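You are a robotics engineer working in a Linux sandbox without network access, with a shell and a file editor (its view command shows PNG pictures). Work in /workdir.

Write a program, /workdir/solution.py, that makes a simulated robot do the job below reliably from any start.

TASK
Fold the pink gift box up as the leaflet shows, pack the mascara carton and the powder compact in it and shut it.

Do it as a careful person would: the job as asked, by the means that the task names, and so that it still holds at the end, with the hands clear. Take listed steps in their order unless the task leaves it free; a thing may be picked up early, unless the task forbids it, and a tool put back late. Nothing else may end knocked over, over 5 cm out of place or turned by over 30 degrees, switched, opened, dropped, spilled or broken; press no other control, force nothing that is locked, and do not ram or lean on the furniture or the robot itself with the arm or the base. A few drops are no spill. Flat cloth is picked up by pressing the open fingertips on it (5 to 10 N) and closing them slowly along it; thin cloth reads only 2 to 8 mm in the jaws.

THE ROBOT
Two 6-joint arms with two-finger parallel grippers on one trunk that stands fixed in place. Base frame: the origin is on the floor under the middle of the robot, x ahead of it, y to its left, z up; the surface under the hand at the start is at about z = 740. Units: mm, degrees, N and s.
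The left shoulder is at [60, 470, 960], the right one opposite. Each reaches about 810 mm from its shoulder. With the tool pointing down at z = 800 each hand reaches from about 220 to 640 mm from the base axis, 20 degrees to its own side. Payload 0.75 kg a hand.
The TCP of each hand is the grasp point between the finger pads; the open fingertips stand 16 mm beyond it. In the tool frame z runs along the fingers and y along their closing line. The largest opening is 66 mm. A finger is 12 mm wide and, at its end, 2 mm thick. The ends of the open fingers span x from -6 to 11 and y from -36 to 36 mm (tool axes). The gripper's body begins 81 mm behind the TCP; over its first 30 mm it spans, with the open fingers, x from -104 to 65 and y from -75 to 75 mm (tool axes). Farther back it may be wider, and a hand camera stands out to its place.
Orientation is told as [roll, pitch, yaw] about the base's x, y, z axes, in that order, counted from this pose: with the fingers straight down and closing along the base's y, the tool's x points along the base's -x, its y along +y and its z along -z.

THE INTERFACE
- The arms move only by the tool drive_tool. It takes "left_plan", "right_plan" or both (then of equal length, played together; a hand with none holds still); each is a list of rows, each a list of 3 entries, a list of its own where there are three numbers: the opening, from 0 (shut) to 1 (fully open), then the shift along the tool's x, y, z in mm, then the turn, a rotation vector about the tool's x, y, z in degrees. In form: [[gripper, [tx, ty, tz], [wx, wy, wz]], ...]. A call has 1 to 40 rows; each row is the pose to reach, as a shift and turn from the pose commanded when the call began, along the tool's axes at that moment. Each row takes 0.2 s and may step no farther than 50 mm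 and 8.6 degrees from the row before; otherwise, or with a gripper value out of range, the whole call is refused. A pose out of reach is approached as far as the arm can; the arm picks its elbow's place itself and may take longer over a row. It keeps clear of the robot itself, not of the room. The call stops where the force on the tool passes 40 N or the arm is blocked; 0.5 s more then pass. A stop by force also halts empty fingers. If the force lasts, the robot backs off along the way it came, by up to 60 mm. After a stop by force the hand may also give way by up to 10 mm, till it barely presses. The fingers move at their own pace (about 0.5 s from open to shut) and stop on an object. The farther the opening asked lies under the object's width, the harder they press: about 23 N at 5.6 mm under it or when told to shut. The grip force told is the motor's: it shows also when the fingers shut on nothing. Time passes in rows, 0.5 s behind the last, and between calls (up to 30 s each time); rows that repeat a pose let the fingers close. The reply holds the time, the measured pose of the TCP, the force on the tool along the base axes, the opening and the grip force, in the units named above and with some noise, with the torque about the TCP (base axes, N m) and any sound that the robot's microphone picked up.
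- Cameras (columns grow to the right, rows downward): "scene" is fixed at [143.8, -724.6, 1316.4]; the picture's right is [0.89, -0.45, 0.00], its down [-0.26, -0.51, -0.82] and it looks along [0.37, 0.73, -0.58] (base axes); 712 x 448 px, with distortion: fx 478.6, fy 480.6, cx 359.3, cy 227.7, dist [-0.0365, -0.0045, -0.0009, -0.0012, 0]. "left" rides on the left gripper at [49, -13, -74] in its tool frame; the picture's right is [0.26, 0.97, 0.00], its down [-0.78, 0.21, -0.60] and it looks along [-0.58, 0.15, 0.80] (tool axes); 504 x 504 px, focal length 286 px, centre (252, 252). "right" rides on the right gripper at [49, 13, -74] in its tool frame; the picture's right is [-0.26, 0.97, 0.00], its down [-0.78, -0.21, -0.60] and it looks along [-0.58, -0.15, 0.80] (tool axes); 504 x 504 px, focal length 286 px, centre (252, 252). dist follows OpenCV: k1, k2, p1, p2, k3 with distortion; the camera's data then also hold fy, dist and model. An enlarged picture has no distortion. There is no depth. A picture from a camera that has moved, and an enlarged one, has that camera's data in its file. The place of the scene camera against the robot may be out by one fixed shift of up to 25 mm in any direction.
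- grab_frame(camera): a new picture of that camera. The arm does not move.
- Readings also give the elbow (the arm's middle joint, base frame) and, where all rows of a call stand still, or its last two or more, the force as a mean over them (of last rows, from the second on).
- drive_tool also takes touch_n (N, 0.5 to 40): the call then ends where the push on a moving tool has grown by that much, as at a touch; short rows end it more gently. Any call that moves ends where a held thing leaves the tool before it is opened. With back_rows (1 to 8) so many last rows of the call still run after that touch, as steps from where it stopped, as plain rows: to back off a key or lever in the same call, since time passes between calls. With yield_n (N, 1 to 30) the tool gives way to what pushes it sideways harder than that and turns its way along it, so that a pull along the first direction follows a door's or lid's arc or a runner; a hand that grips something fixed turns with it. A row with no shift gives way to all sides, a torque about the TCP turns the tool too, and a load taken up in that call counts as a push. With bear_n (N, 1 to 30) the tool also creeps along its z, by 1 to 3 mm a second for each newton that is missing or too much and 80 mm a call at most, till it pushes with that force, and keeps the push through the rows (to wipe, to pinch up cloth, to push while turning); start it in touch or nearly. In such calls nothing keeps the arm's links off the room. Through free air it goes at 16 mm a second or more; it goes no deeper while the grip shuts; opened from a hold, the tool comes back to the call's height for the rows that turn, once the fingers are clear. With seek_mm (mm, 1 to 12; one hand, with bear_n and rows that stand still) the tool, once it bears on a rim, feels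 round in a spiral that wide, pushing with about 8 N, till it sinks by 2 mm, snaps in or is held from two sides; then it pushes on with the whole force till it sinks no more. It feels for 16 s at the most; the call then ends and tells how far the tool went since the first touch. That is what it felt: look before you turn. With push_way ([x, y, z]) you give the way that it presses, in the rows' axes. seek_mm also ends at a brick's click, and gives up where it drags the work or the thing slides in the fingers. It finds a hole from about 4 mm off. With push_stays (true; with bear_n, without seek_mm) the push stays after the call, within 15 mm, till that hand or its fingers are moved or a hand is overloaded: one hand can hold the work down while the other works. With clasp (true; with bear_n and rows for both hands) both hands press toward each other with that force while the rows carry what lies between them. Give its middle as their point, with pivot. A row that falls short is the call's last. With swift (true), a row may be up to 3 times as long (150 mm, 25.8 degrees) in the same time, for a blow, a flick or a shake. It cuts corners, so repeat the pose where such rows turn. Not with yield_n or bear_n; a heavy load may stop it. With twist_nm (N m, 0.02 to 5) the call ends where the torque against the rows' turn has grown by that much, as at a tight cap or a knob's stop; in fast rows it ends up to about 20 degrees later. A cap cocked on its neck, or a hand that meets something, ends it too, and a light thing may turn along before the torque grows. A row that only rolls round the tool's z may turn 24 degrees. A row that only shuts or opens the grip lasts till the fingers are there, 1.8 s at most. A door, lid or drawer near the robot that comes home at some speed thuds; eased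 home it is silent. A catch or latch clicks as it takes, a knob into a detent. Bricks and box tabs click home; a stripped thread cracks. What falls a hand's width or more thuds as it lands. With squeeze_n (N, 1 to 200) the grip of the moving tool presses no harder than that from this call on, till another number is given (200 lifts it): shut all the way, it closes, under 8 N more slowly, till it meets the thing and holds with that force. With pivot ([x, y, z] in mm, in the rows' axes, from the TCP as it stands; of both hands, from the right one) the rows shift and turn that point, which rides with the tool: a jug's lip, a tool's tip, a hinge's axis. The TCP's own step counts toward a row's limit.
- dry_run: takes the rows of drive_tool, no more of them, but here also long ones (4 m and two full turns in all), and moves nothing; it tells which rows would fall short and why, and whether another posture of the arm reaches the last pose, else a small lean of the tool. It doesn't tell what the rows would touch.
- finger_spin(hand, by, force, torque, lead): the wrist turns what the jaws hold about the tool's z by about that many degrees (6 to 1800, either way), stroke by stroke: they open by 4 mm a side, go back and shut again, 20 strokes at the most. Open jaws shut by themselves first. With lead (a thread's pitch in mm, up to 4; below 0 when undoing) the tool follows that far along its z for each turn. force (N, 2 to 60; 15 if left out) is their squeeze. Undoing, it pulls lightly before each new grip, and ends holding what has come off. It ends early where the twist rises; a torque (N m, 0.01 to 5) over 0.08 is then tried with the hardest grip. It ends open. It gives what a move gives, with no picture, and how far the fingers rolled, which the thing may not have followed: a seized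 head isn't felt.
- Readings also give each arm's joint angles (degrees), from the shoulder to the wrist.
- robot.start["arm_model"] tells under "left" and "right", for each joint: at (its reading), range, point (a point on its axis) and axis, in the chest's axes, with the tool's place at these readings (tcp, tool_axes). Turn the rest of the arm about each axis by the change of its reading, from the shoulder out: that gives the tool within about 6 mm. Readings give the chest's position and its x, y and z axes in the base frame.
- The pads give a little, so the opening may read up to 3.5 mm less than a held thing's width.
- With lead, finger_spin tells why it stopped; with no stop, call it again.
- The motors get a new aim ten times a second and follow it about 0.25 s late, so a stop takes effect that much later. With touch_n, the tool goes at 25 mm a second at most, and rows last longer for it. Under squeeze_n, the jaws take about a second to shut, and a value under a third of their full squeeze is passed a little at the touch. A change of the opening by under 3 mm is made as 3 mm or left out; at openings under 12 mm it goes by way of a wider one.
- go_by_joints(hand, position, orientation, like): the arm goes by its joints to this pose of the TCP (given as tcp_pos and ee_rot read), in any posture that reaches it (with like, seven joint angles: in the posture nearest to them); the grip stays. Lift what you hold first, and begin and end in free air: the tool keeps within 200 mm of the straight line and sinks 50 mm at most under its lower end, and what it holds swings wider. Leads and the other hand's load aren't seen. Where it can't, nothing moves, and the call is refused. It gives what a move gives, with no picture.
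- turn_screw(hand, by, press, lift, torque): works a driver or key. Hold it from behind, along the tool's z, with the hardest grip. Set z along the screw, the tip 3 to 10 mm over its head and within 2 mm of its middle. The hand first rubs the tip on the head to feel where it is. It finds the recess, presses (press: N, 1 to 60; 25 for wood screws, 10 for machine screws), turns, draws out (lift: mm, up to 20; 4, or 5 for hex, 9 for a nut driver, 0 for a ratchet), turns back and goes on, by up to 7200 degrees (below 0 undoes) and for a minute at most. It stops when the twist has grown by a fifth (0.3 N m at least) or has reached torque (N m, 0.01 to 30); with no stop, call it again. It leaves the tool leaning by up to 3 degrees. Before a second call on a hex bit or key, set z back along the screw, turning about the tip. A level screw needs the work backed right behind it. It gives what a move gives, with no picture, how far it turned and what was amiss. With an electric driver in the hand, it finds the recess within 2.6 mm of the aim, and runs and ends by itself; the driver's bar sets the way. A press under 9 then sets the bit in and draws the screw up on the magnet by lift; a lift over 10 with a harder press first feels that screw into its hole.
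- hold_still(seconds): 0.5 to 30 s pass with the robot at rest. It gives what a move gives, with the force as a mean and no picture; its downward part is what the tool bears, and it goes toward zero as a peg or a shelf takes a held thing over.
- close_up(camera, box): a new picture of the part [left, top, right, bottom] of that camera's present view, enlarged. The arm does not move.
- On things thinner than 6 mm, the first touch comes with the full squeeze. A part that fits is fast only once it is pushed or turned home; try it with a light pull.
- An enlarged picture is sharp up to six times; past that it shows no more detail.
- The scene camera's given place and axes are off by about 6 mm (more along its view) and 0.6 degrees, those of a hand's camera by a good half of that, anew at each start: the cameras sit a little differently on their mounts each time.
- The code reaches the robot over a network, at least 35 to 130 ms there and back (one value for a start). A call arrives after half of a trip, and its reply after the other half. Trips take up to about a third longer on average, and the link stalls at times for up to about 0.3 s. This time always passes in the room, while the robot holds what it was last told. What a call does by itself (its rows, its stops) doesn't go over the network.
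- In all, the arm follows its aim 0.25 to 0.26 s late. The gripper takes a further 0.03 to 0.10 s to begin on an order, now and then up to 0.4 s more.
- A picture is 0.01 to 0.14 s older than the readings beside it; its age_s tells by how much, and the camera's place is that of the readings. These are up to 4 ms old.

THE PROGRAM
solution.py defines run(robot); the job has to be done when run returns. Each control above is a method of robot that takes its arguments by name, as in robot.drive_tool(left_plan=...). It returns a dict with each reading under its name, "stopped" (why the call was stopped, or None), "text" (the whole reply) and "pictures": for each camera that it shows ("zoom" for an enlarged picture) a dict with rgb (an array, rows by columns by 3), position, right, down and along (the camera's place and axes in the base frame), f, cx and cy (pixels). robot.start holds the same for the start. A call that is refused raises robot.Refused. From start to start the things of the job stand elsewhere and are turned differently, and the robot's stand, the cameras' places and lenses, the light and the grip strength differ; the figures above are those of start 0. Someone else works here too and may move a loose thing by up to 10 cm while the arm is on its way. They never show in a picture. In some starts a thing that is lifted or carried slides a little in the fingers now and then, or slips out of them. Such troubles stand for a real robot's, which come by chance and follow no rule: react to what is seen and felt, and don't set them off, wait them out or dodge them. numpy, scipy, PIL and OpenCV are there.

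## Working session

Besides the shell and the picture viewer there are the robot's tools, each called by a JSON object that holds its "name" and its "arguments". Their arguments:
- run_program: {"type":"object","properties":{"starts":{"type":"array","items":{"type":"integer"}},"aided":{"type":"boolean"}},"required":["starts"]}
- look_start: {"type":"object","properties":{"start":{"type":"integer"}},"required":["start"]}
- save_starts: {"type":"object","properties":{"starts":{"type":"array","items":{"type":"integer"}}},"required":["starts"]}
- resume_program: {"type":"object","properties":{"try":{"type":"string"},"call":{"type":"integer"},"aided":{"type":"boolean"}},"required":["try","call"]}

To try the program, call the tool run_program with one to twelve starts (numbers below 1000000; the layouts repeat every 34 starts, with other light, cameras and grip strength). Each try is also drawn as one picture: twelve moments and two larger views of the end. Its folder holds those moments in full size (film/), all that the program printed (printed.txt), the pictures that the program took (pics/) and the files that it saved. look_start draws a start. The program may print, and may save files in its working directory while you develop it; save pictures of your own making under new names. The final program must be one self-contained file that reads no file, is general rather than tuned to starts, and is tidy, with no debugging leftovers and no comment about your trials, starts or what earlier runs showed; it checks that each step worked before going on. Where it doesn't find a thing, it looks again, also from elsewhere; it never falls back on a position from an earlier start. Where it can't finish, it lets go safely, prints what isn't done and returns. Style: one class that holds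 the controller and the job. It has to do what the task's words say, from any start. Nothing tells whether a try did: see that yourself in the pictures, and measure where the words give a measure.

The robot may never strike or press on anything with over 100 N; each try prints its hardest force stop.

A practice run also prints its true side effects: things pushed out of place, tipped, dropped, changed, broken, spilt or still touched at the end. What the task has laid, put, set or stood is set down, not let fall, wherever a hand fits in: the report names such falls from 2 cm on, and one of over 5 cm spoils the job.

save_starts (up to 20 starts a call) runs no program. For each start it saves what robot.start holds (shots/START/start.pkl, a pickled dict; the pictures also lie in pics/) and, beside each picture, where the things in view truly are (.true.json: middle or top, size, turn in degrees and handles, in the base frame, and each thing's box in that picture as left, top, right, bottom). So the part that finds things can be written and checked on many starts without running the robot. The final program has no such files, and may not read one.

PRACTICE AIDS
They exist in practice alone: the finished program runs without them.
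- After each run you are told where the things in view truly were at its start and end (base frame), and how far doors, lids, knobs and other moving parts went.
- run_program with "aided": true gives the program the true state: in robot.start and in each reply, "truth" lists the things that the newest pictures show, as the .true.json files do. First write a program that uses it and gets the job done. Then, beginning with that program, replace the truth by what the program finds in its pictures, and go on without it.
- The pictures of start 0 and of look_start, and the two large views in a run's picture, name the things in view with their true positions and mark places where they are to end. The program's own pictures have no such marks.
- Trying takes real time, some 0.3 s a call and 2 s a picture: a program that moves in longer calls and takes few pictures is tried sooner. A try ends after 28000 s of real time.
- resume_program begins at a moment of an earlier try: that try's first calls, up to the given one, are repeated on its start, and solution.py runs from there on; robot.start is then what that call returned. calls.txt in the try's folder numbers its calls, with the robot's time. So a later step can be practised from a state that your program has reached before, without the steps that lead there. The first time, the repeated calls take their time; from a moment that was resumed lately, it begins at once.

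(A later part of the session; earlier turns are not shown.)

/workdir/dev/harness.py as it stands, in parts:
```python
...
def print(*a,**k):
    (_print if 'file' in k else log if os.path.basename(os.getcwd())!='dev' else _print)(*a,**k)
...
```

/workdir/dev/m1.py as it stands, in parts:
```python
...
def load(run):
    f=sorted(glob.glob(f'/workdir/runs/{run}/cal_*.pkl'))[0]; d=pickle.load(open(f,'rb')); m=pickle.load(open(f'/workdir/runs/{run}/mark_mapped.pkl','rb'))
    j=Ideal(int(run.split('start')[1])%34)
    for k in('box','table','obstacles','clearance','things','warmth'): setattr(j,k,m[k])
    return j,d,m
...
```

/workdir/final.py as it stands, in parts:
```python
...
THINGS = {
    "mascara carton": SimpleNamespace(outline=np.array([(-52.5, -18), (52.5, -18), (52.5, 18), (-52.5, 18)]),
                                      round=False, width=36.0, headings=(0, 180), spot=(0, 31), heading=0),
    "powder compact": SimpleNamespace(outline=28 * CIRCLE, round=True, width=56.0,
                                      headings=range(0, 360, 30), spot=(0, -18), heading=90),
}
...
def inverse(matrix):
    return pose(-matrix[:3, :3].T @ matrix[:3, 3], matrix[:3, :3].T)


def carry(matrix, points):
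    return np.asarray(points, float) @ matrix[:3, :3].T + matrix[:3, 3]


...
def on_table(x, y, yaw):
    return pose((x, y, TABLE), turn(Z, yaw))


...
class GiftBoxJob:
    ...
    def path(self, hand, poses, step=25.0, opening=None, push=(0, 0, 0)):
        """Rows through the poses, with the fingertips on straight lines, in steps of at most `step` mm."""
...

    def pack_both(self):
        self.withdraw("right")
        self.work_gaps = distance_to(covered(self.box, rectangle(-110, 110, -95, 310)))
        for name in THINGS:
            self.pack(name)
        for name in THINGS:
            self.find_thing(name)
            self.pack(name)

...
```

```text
truly, at the end (base frame, mm): pink gift box middle [392.0, 0.0, 741.0], turned -179.0 degrees; pink gift box inside top [392.0, -2.0, 743.0], turned -179.0 degrees; gold flat bead middle [456.0, 310.0, 750.0], turned -90.0 degrees; teal round bead middle [456.0, 360.0, 753.0], turned -90.0 degrees; pink gift box wall top middle [391.0, 63.0, 797.0], turned to 85.6 degrees (shut 90.0, open 0.0); yellow square bead middle [506.0, 310.0, 752.0], turned -90.0 degrees; pink gift box back wall middle [394.0, -68.0, 769.0], turned to 87.8 degrees (shut 90.0, open 0.0); pink gift box front wall middle [391.0, 66.0, 769.0], turned to 89.5 degrees (shut 90.0, open 0.0); white round bead middle [506.0, 360.0, 753.0], turned -90.0 degrees; pink gift box inner wall middle [391.0, 59.0, 770.0], turned to 93.6 degrees (shut 90.0, open 0.0); pink gift box lid flap middle [391.0, 55.0, 770.0], turned to 86.0 degrees (shut 90.0, open 0.0); pink gift box lid middle [392.0, -7.0, 795.0], turned to 93.9 degrees (shut 90.0, open 0.0); pink gift box right lid wing middle [317.0, -7.0, 774.0], turned to 94.8 degrees (shut 90.0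, open 0.0); pink square bead middle [556.0, 310.0, 752.0], turned -90.0 degrees; charm pin middle [526.0, 460.0, 813.0], turned -90.0 degrees; charm ring middle [556.0, 360.0, 762.0], turned -90.0 degrees
truly, parts that move: pink gift box right back ear turns from 90 (shut) to 0 (open) degrees: 0 at the start, -69.5 to 147.3 on the way, 89.5 at the end; pink gift box right side turns from 90 (shut) to 0 (open) degrees: -0 at the start, -0 to 158.2 on the way, 90.9 at the end; pink gift box right lid wing turns from 90 (shut) to 0 (open) degrees: 0 at the start, 0 to 161.2 on the way, 94.8 at the end; pink gift box back wall turns from 90 (shut) to 0 (open) degrees: -0 at the start, -0.5 to 90.5 on the way, 87.8 at the end; pink gift box right front ear turns from 90 (shut) to 0 (open) degrees: -0 at the start, -69.5 to 148 on the way, 89.6 at the end; pink gift box lid turns from 90 (shut) to 0 (open) degrees: -0 at the start, -0.2 to 93.9 on the way, 93.9 at the end; pink gift box front wall turns from 90 (shut) to 0 (open) degrees: -0 at the start, -0 to 90.4 on the way, 89.5 at the end; pink gift box wall top turns from 90 (shut) to 0 (open) degrees: -0 at the start, -0 to 97.5 on the way, 85.6 at the end
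The box is folded, packed and shut.

start 158: the program ran to its end; ended at 1072 s after 489 calls; force stops 0; side effects: none; picture: runs/073_start158/film.png
truly, at the start (base frame, mm): pink gift box middle [246.0, 44.0, 741.0], turned -173.0 degrees; mascara carton middle [479.0, 247.0, 749.0], turned 98.0 degrees; pink gift box inside top [246.0, 43.0, 743.0], turned -173.0 degrees; powder compact middle [334.0, 294.0, 749.0], turned -16.0 degrees; pink gift box left back ear middle [365.0, -35.0, 741.0], turned to 0.0 degrees (shut 90.0, open 0.0); pink gift box left side middle [354.0, 57.0, 741.0], turned to -0.0 degrees (shut 90.0, open 0.0); pink gift box back wall middle [257.0, -49.0, 741.0], turned to -0.0 degrees (shut 90.0, open 0.0); pink gift box left lid wing middle [364.0, -129.0, 741.0], turned to 0.0 degrees (shut 90.0, open 0.0); pink gift box lid middle [267.0, -138.0, 741.0], turned to -0.0 degrees (shut 90.0, open 0.0); pink square bead middle [406.0, 460.0, 752.0], turned -90.0 degrees; yellow square bead middle [356.0, 460.0, 752.0], turned -90.0 degrees; charm ring middle [406.0, 510.0, 762.0], turned -90.0 degrees; pink gift box left front ear middle [343.0, 149.0, 741.0], turned to -0.0 degrees (shut 90.0, open 0.0); gold flat bead middle [306.0, 460.0, 750.0], turned -90.0 degrees; white round bead middle [356.0, 510.0, 753.0], turned -90.0 degrees; pink gift box front wall middle [235.0, 138.0, 741.0], turned to -0.0 degrees (shut 90.0, open 0.0)
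truly, at the end (base frame, mm): pink gift box middle [391.0, 5.0, 741.0], turned -179.0 degrees; pink gift box inside top [391.0, 4.0, 743.0], turned -179.0 degrees; teal bottle cap middle [281.0, -415.0, 758.0], turned -90.0 degrees; purple bottle cap middle [346.0, -415.0, 758.0], turned -90.0 degrees; pink bottle cap middle [411.0, -415.0, 758.0], turned -90.0 degrees; pink gift box wall top middle [390.0, 69.0, 797.0], turned to 85.8 degrees (shut 90.0, open 0.0); gold flat bead middle [306.0, 460.0, 750.0], turned -90.0 degrees; yellow square bead middle [356.0, 460.0, 752.0], turned -90.0 degrees; purple perfume bottle middle [281.0, -485.0, 771.0], turned -90.0 degrees; pink perfume bottle middle [346.0, -485.0, 771.0], turned -90.0 degrees; pink gift box front wall middle [390.0, 72.0, 769.0], turned to 89.5 degrees (shut 90.0, open 0.0); pink square bead middle [406.0, 460.0, 752.0], turned -90.0 degrees; pink gift box inner wall middle [390.0, 65.0, 770.0], turned to 93.4 degrees (shut 90.0, open 0.0); teal perfume bottle middle [411.0, -485.0, 771.0], turned -90.0 degrees; pink gift box lid flap middle [390.0, 61.0, 770.0], turned to 86.0 degrees (shut 90.0, open 0.0); pink gift box back wall middle [391.0, -62.0, 769.0], turned to 87.8 degrees (shut 90.0, open 0.0)
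truly, parts that move: pink gift box left back ear turns from 90 (shut) to 0 (open) degrees: 0 at the start, -73.6 to 149.9 on the way, 89.5 at the end; pink gift box left side turns from 90 (shut) to 0 (open) degrees: -0 at the start, -0 to 159.6 on the way, 91 at the end; pink gift box back wall turns from 90 (shut) to 0 (open) degrees: -0 at the start, -0.7 to 90.5 on the way, 87.8 at the end; pink gift box left lid wing turns from 90 (shut) to 0 (open) degrees: 0 at the start, 0 to 166.6 on the way, 98.3 at the end; pink gift box lid turns from 90 (shut) to 0 (open) degrees: -0 at the start, -0.2 to 93.8 on the way, 93.8 at the end; pink gift box left front ear turns from 90 (shut) to 0 (open) degrees: -0 at the start, -73.6 to 152.1 on the way, 89.6 at the end; pink gift box front wall turns from 90 (shut) to 0 (open) degrees: -0 at the start, -0 to 90.4 on the way, 89.5 at the end; pink gift box inner wall turns from 90 (shut) to 0 (open) degrees: -0 at the start, -1 to 110.2 on the way, 93.4 at the end
The box is folded, packed and shut.
```

```bash
cd /workdir; cmp solution.py final.py && cmp solution.py runs/073_start136/solution.py && echo same; cp solution.py good_073.py; python3 - <<'E'
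from PIL import Image, ImageDraw
import glob
S=[136,137,139,140,141,143,148,149,151,158]
W=330
im=Image.new('RGB',(W*5,W*4),'white')
for k,s in enumerate(S):
    fs=sorted(glob.glob(f'runs/073_start{s}/pics/*_left.png'))
    for r,f in enumerate((fs[-2],fs[-1])):
        t=Image.open(f).resize((W,W)); ImageDraw.Draw(t).text((6,6),f'{s} {f[-12:-4]}',fill='yellow')
        im.paste(t,((k%5)*W,((k//5)*2+r)*W))
im.save('pics/m.png')
E
```

```text
same
```

View /workdir/pics/m.png

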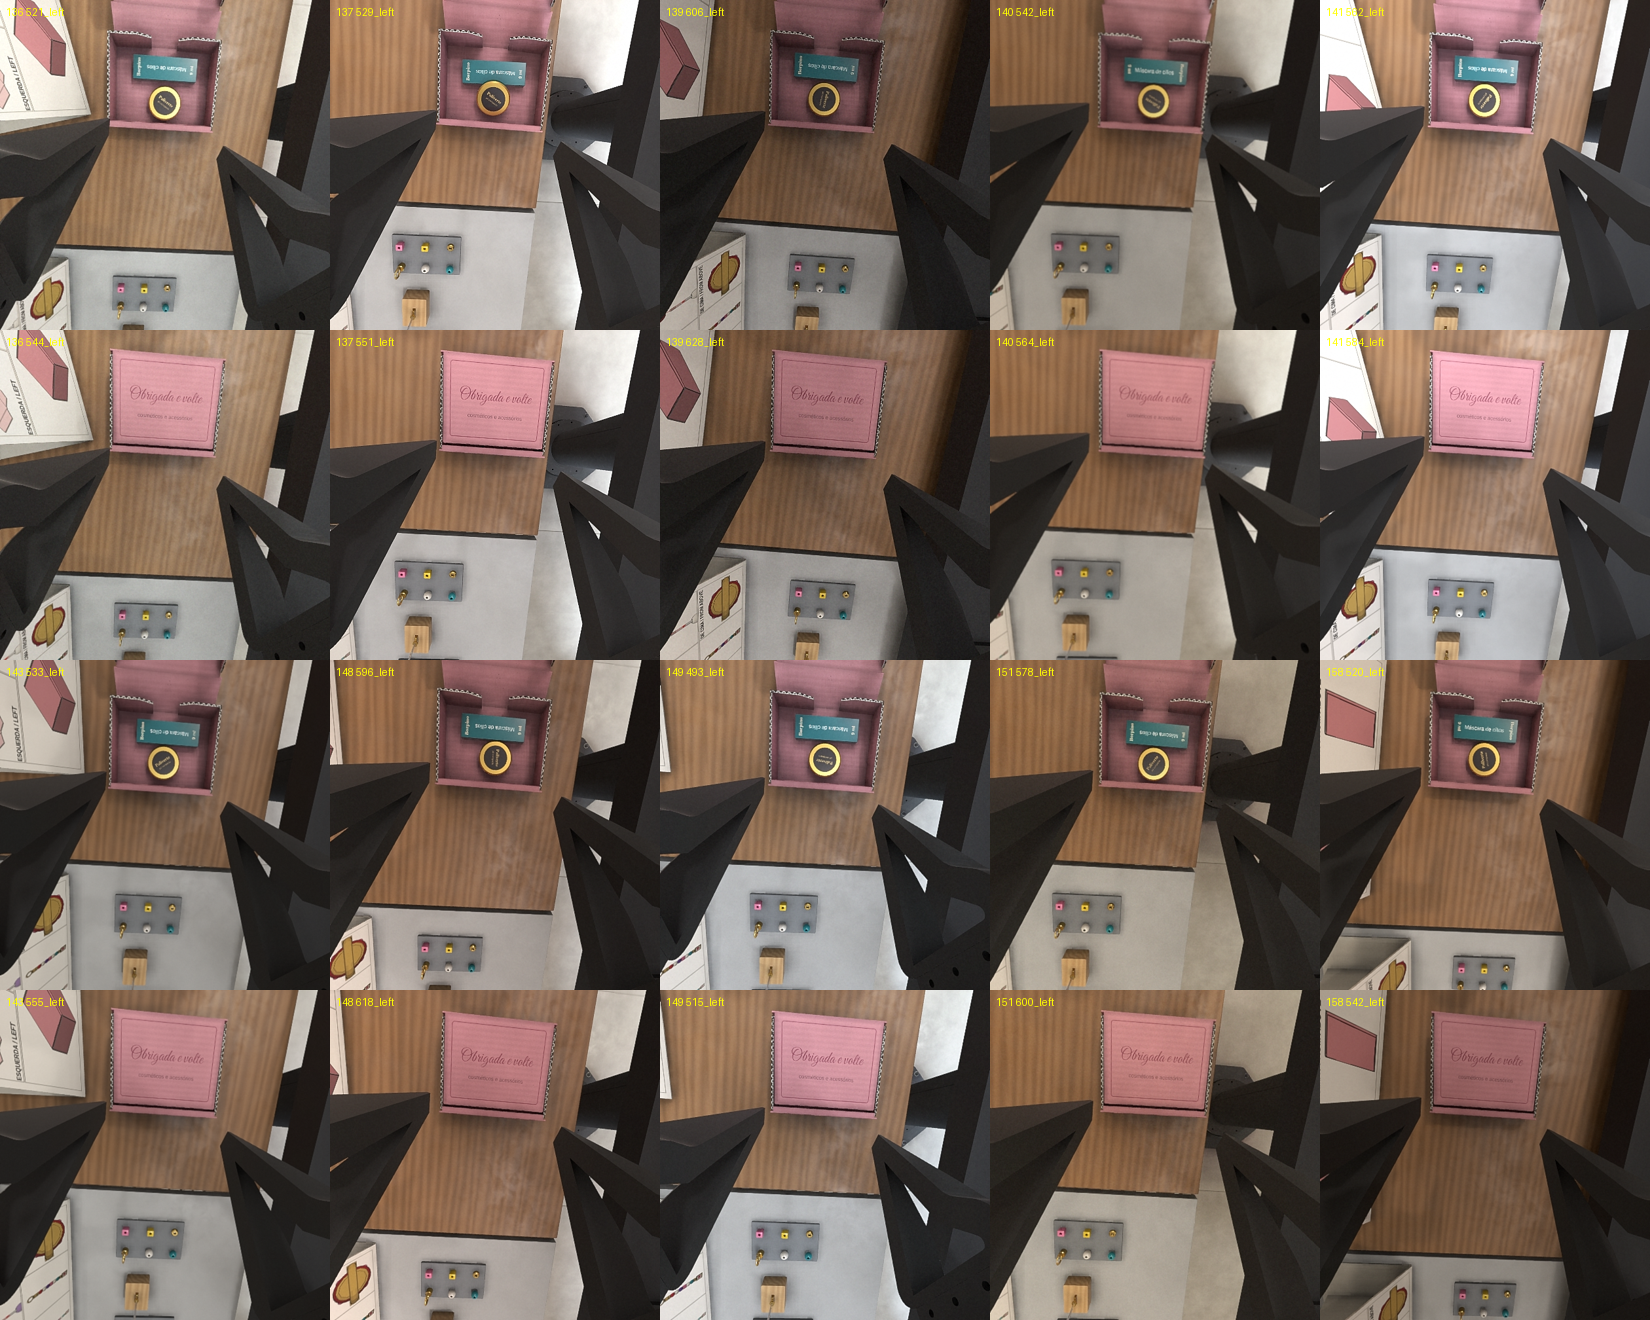

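View /workdir/runs/073_start139/film.png

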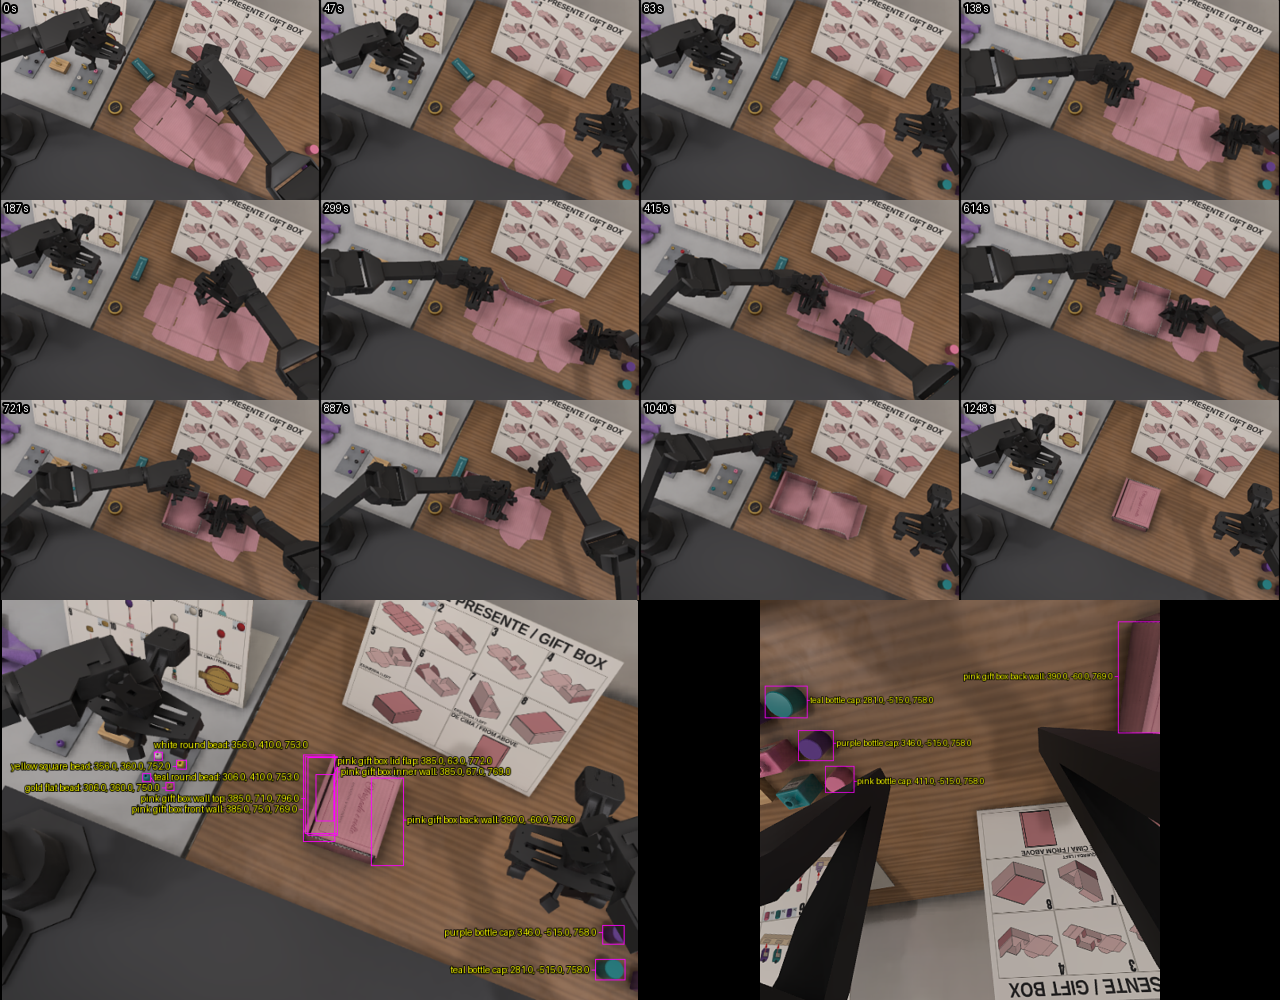

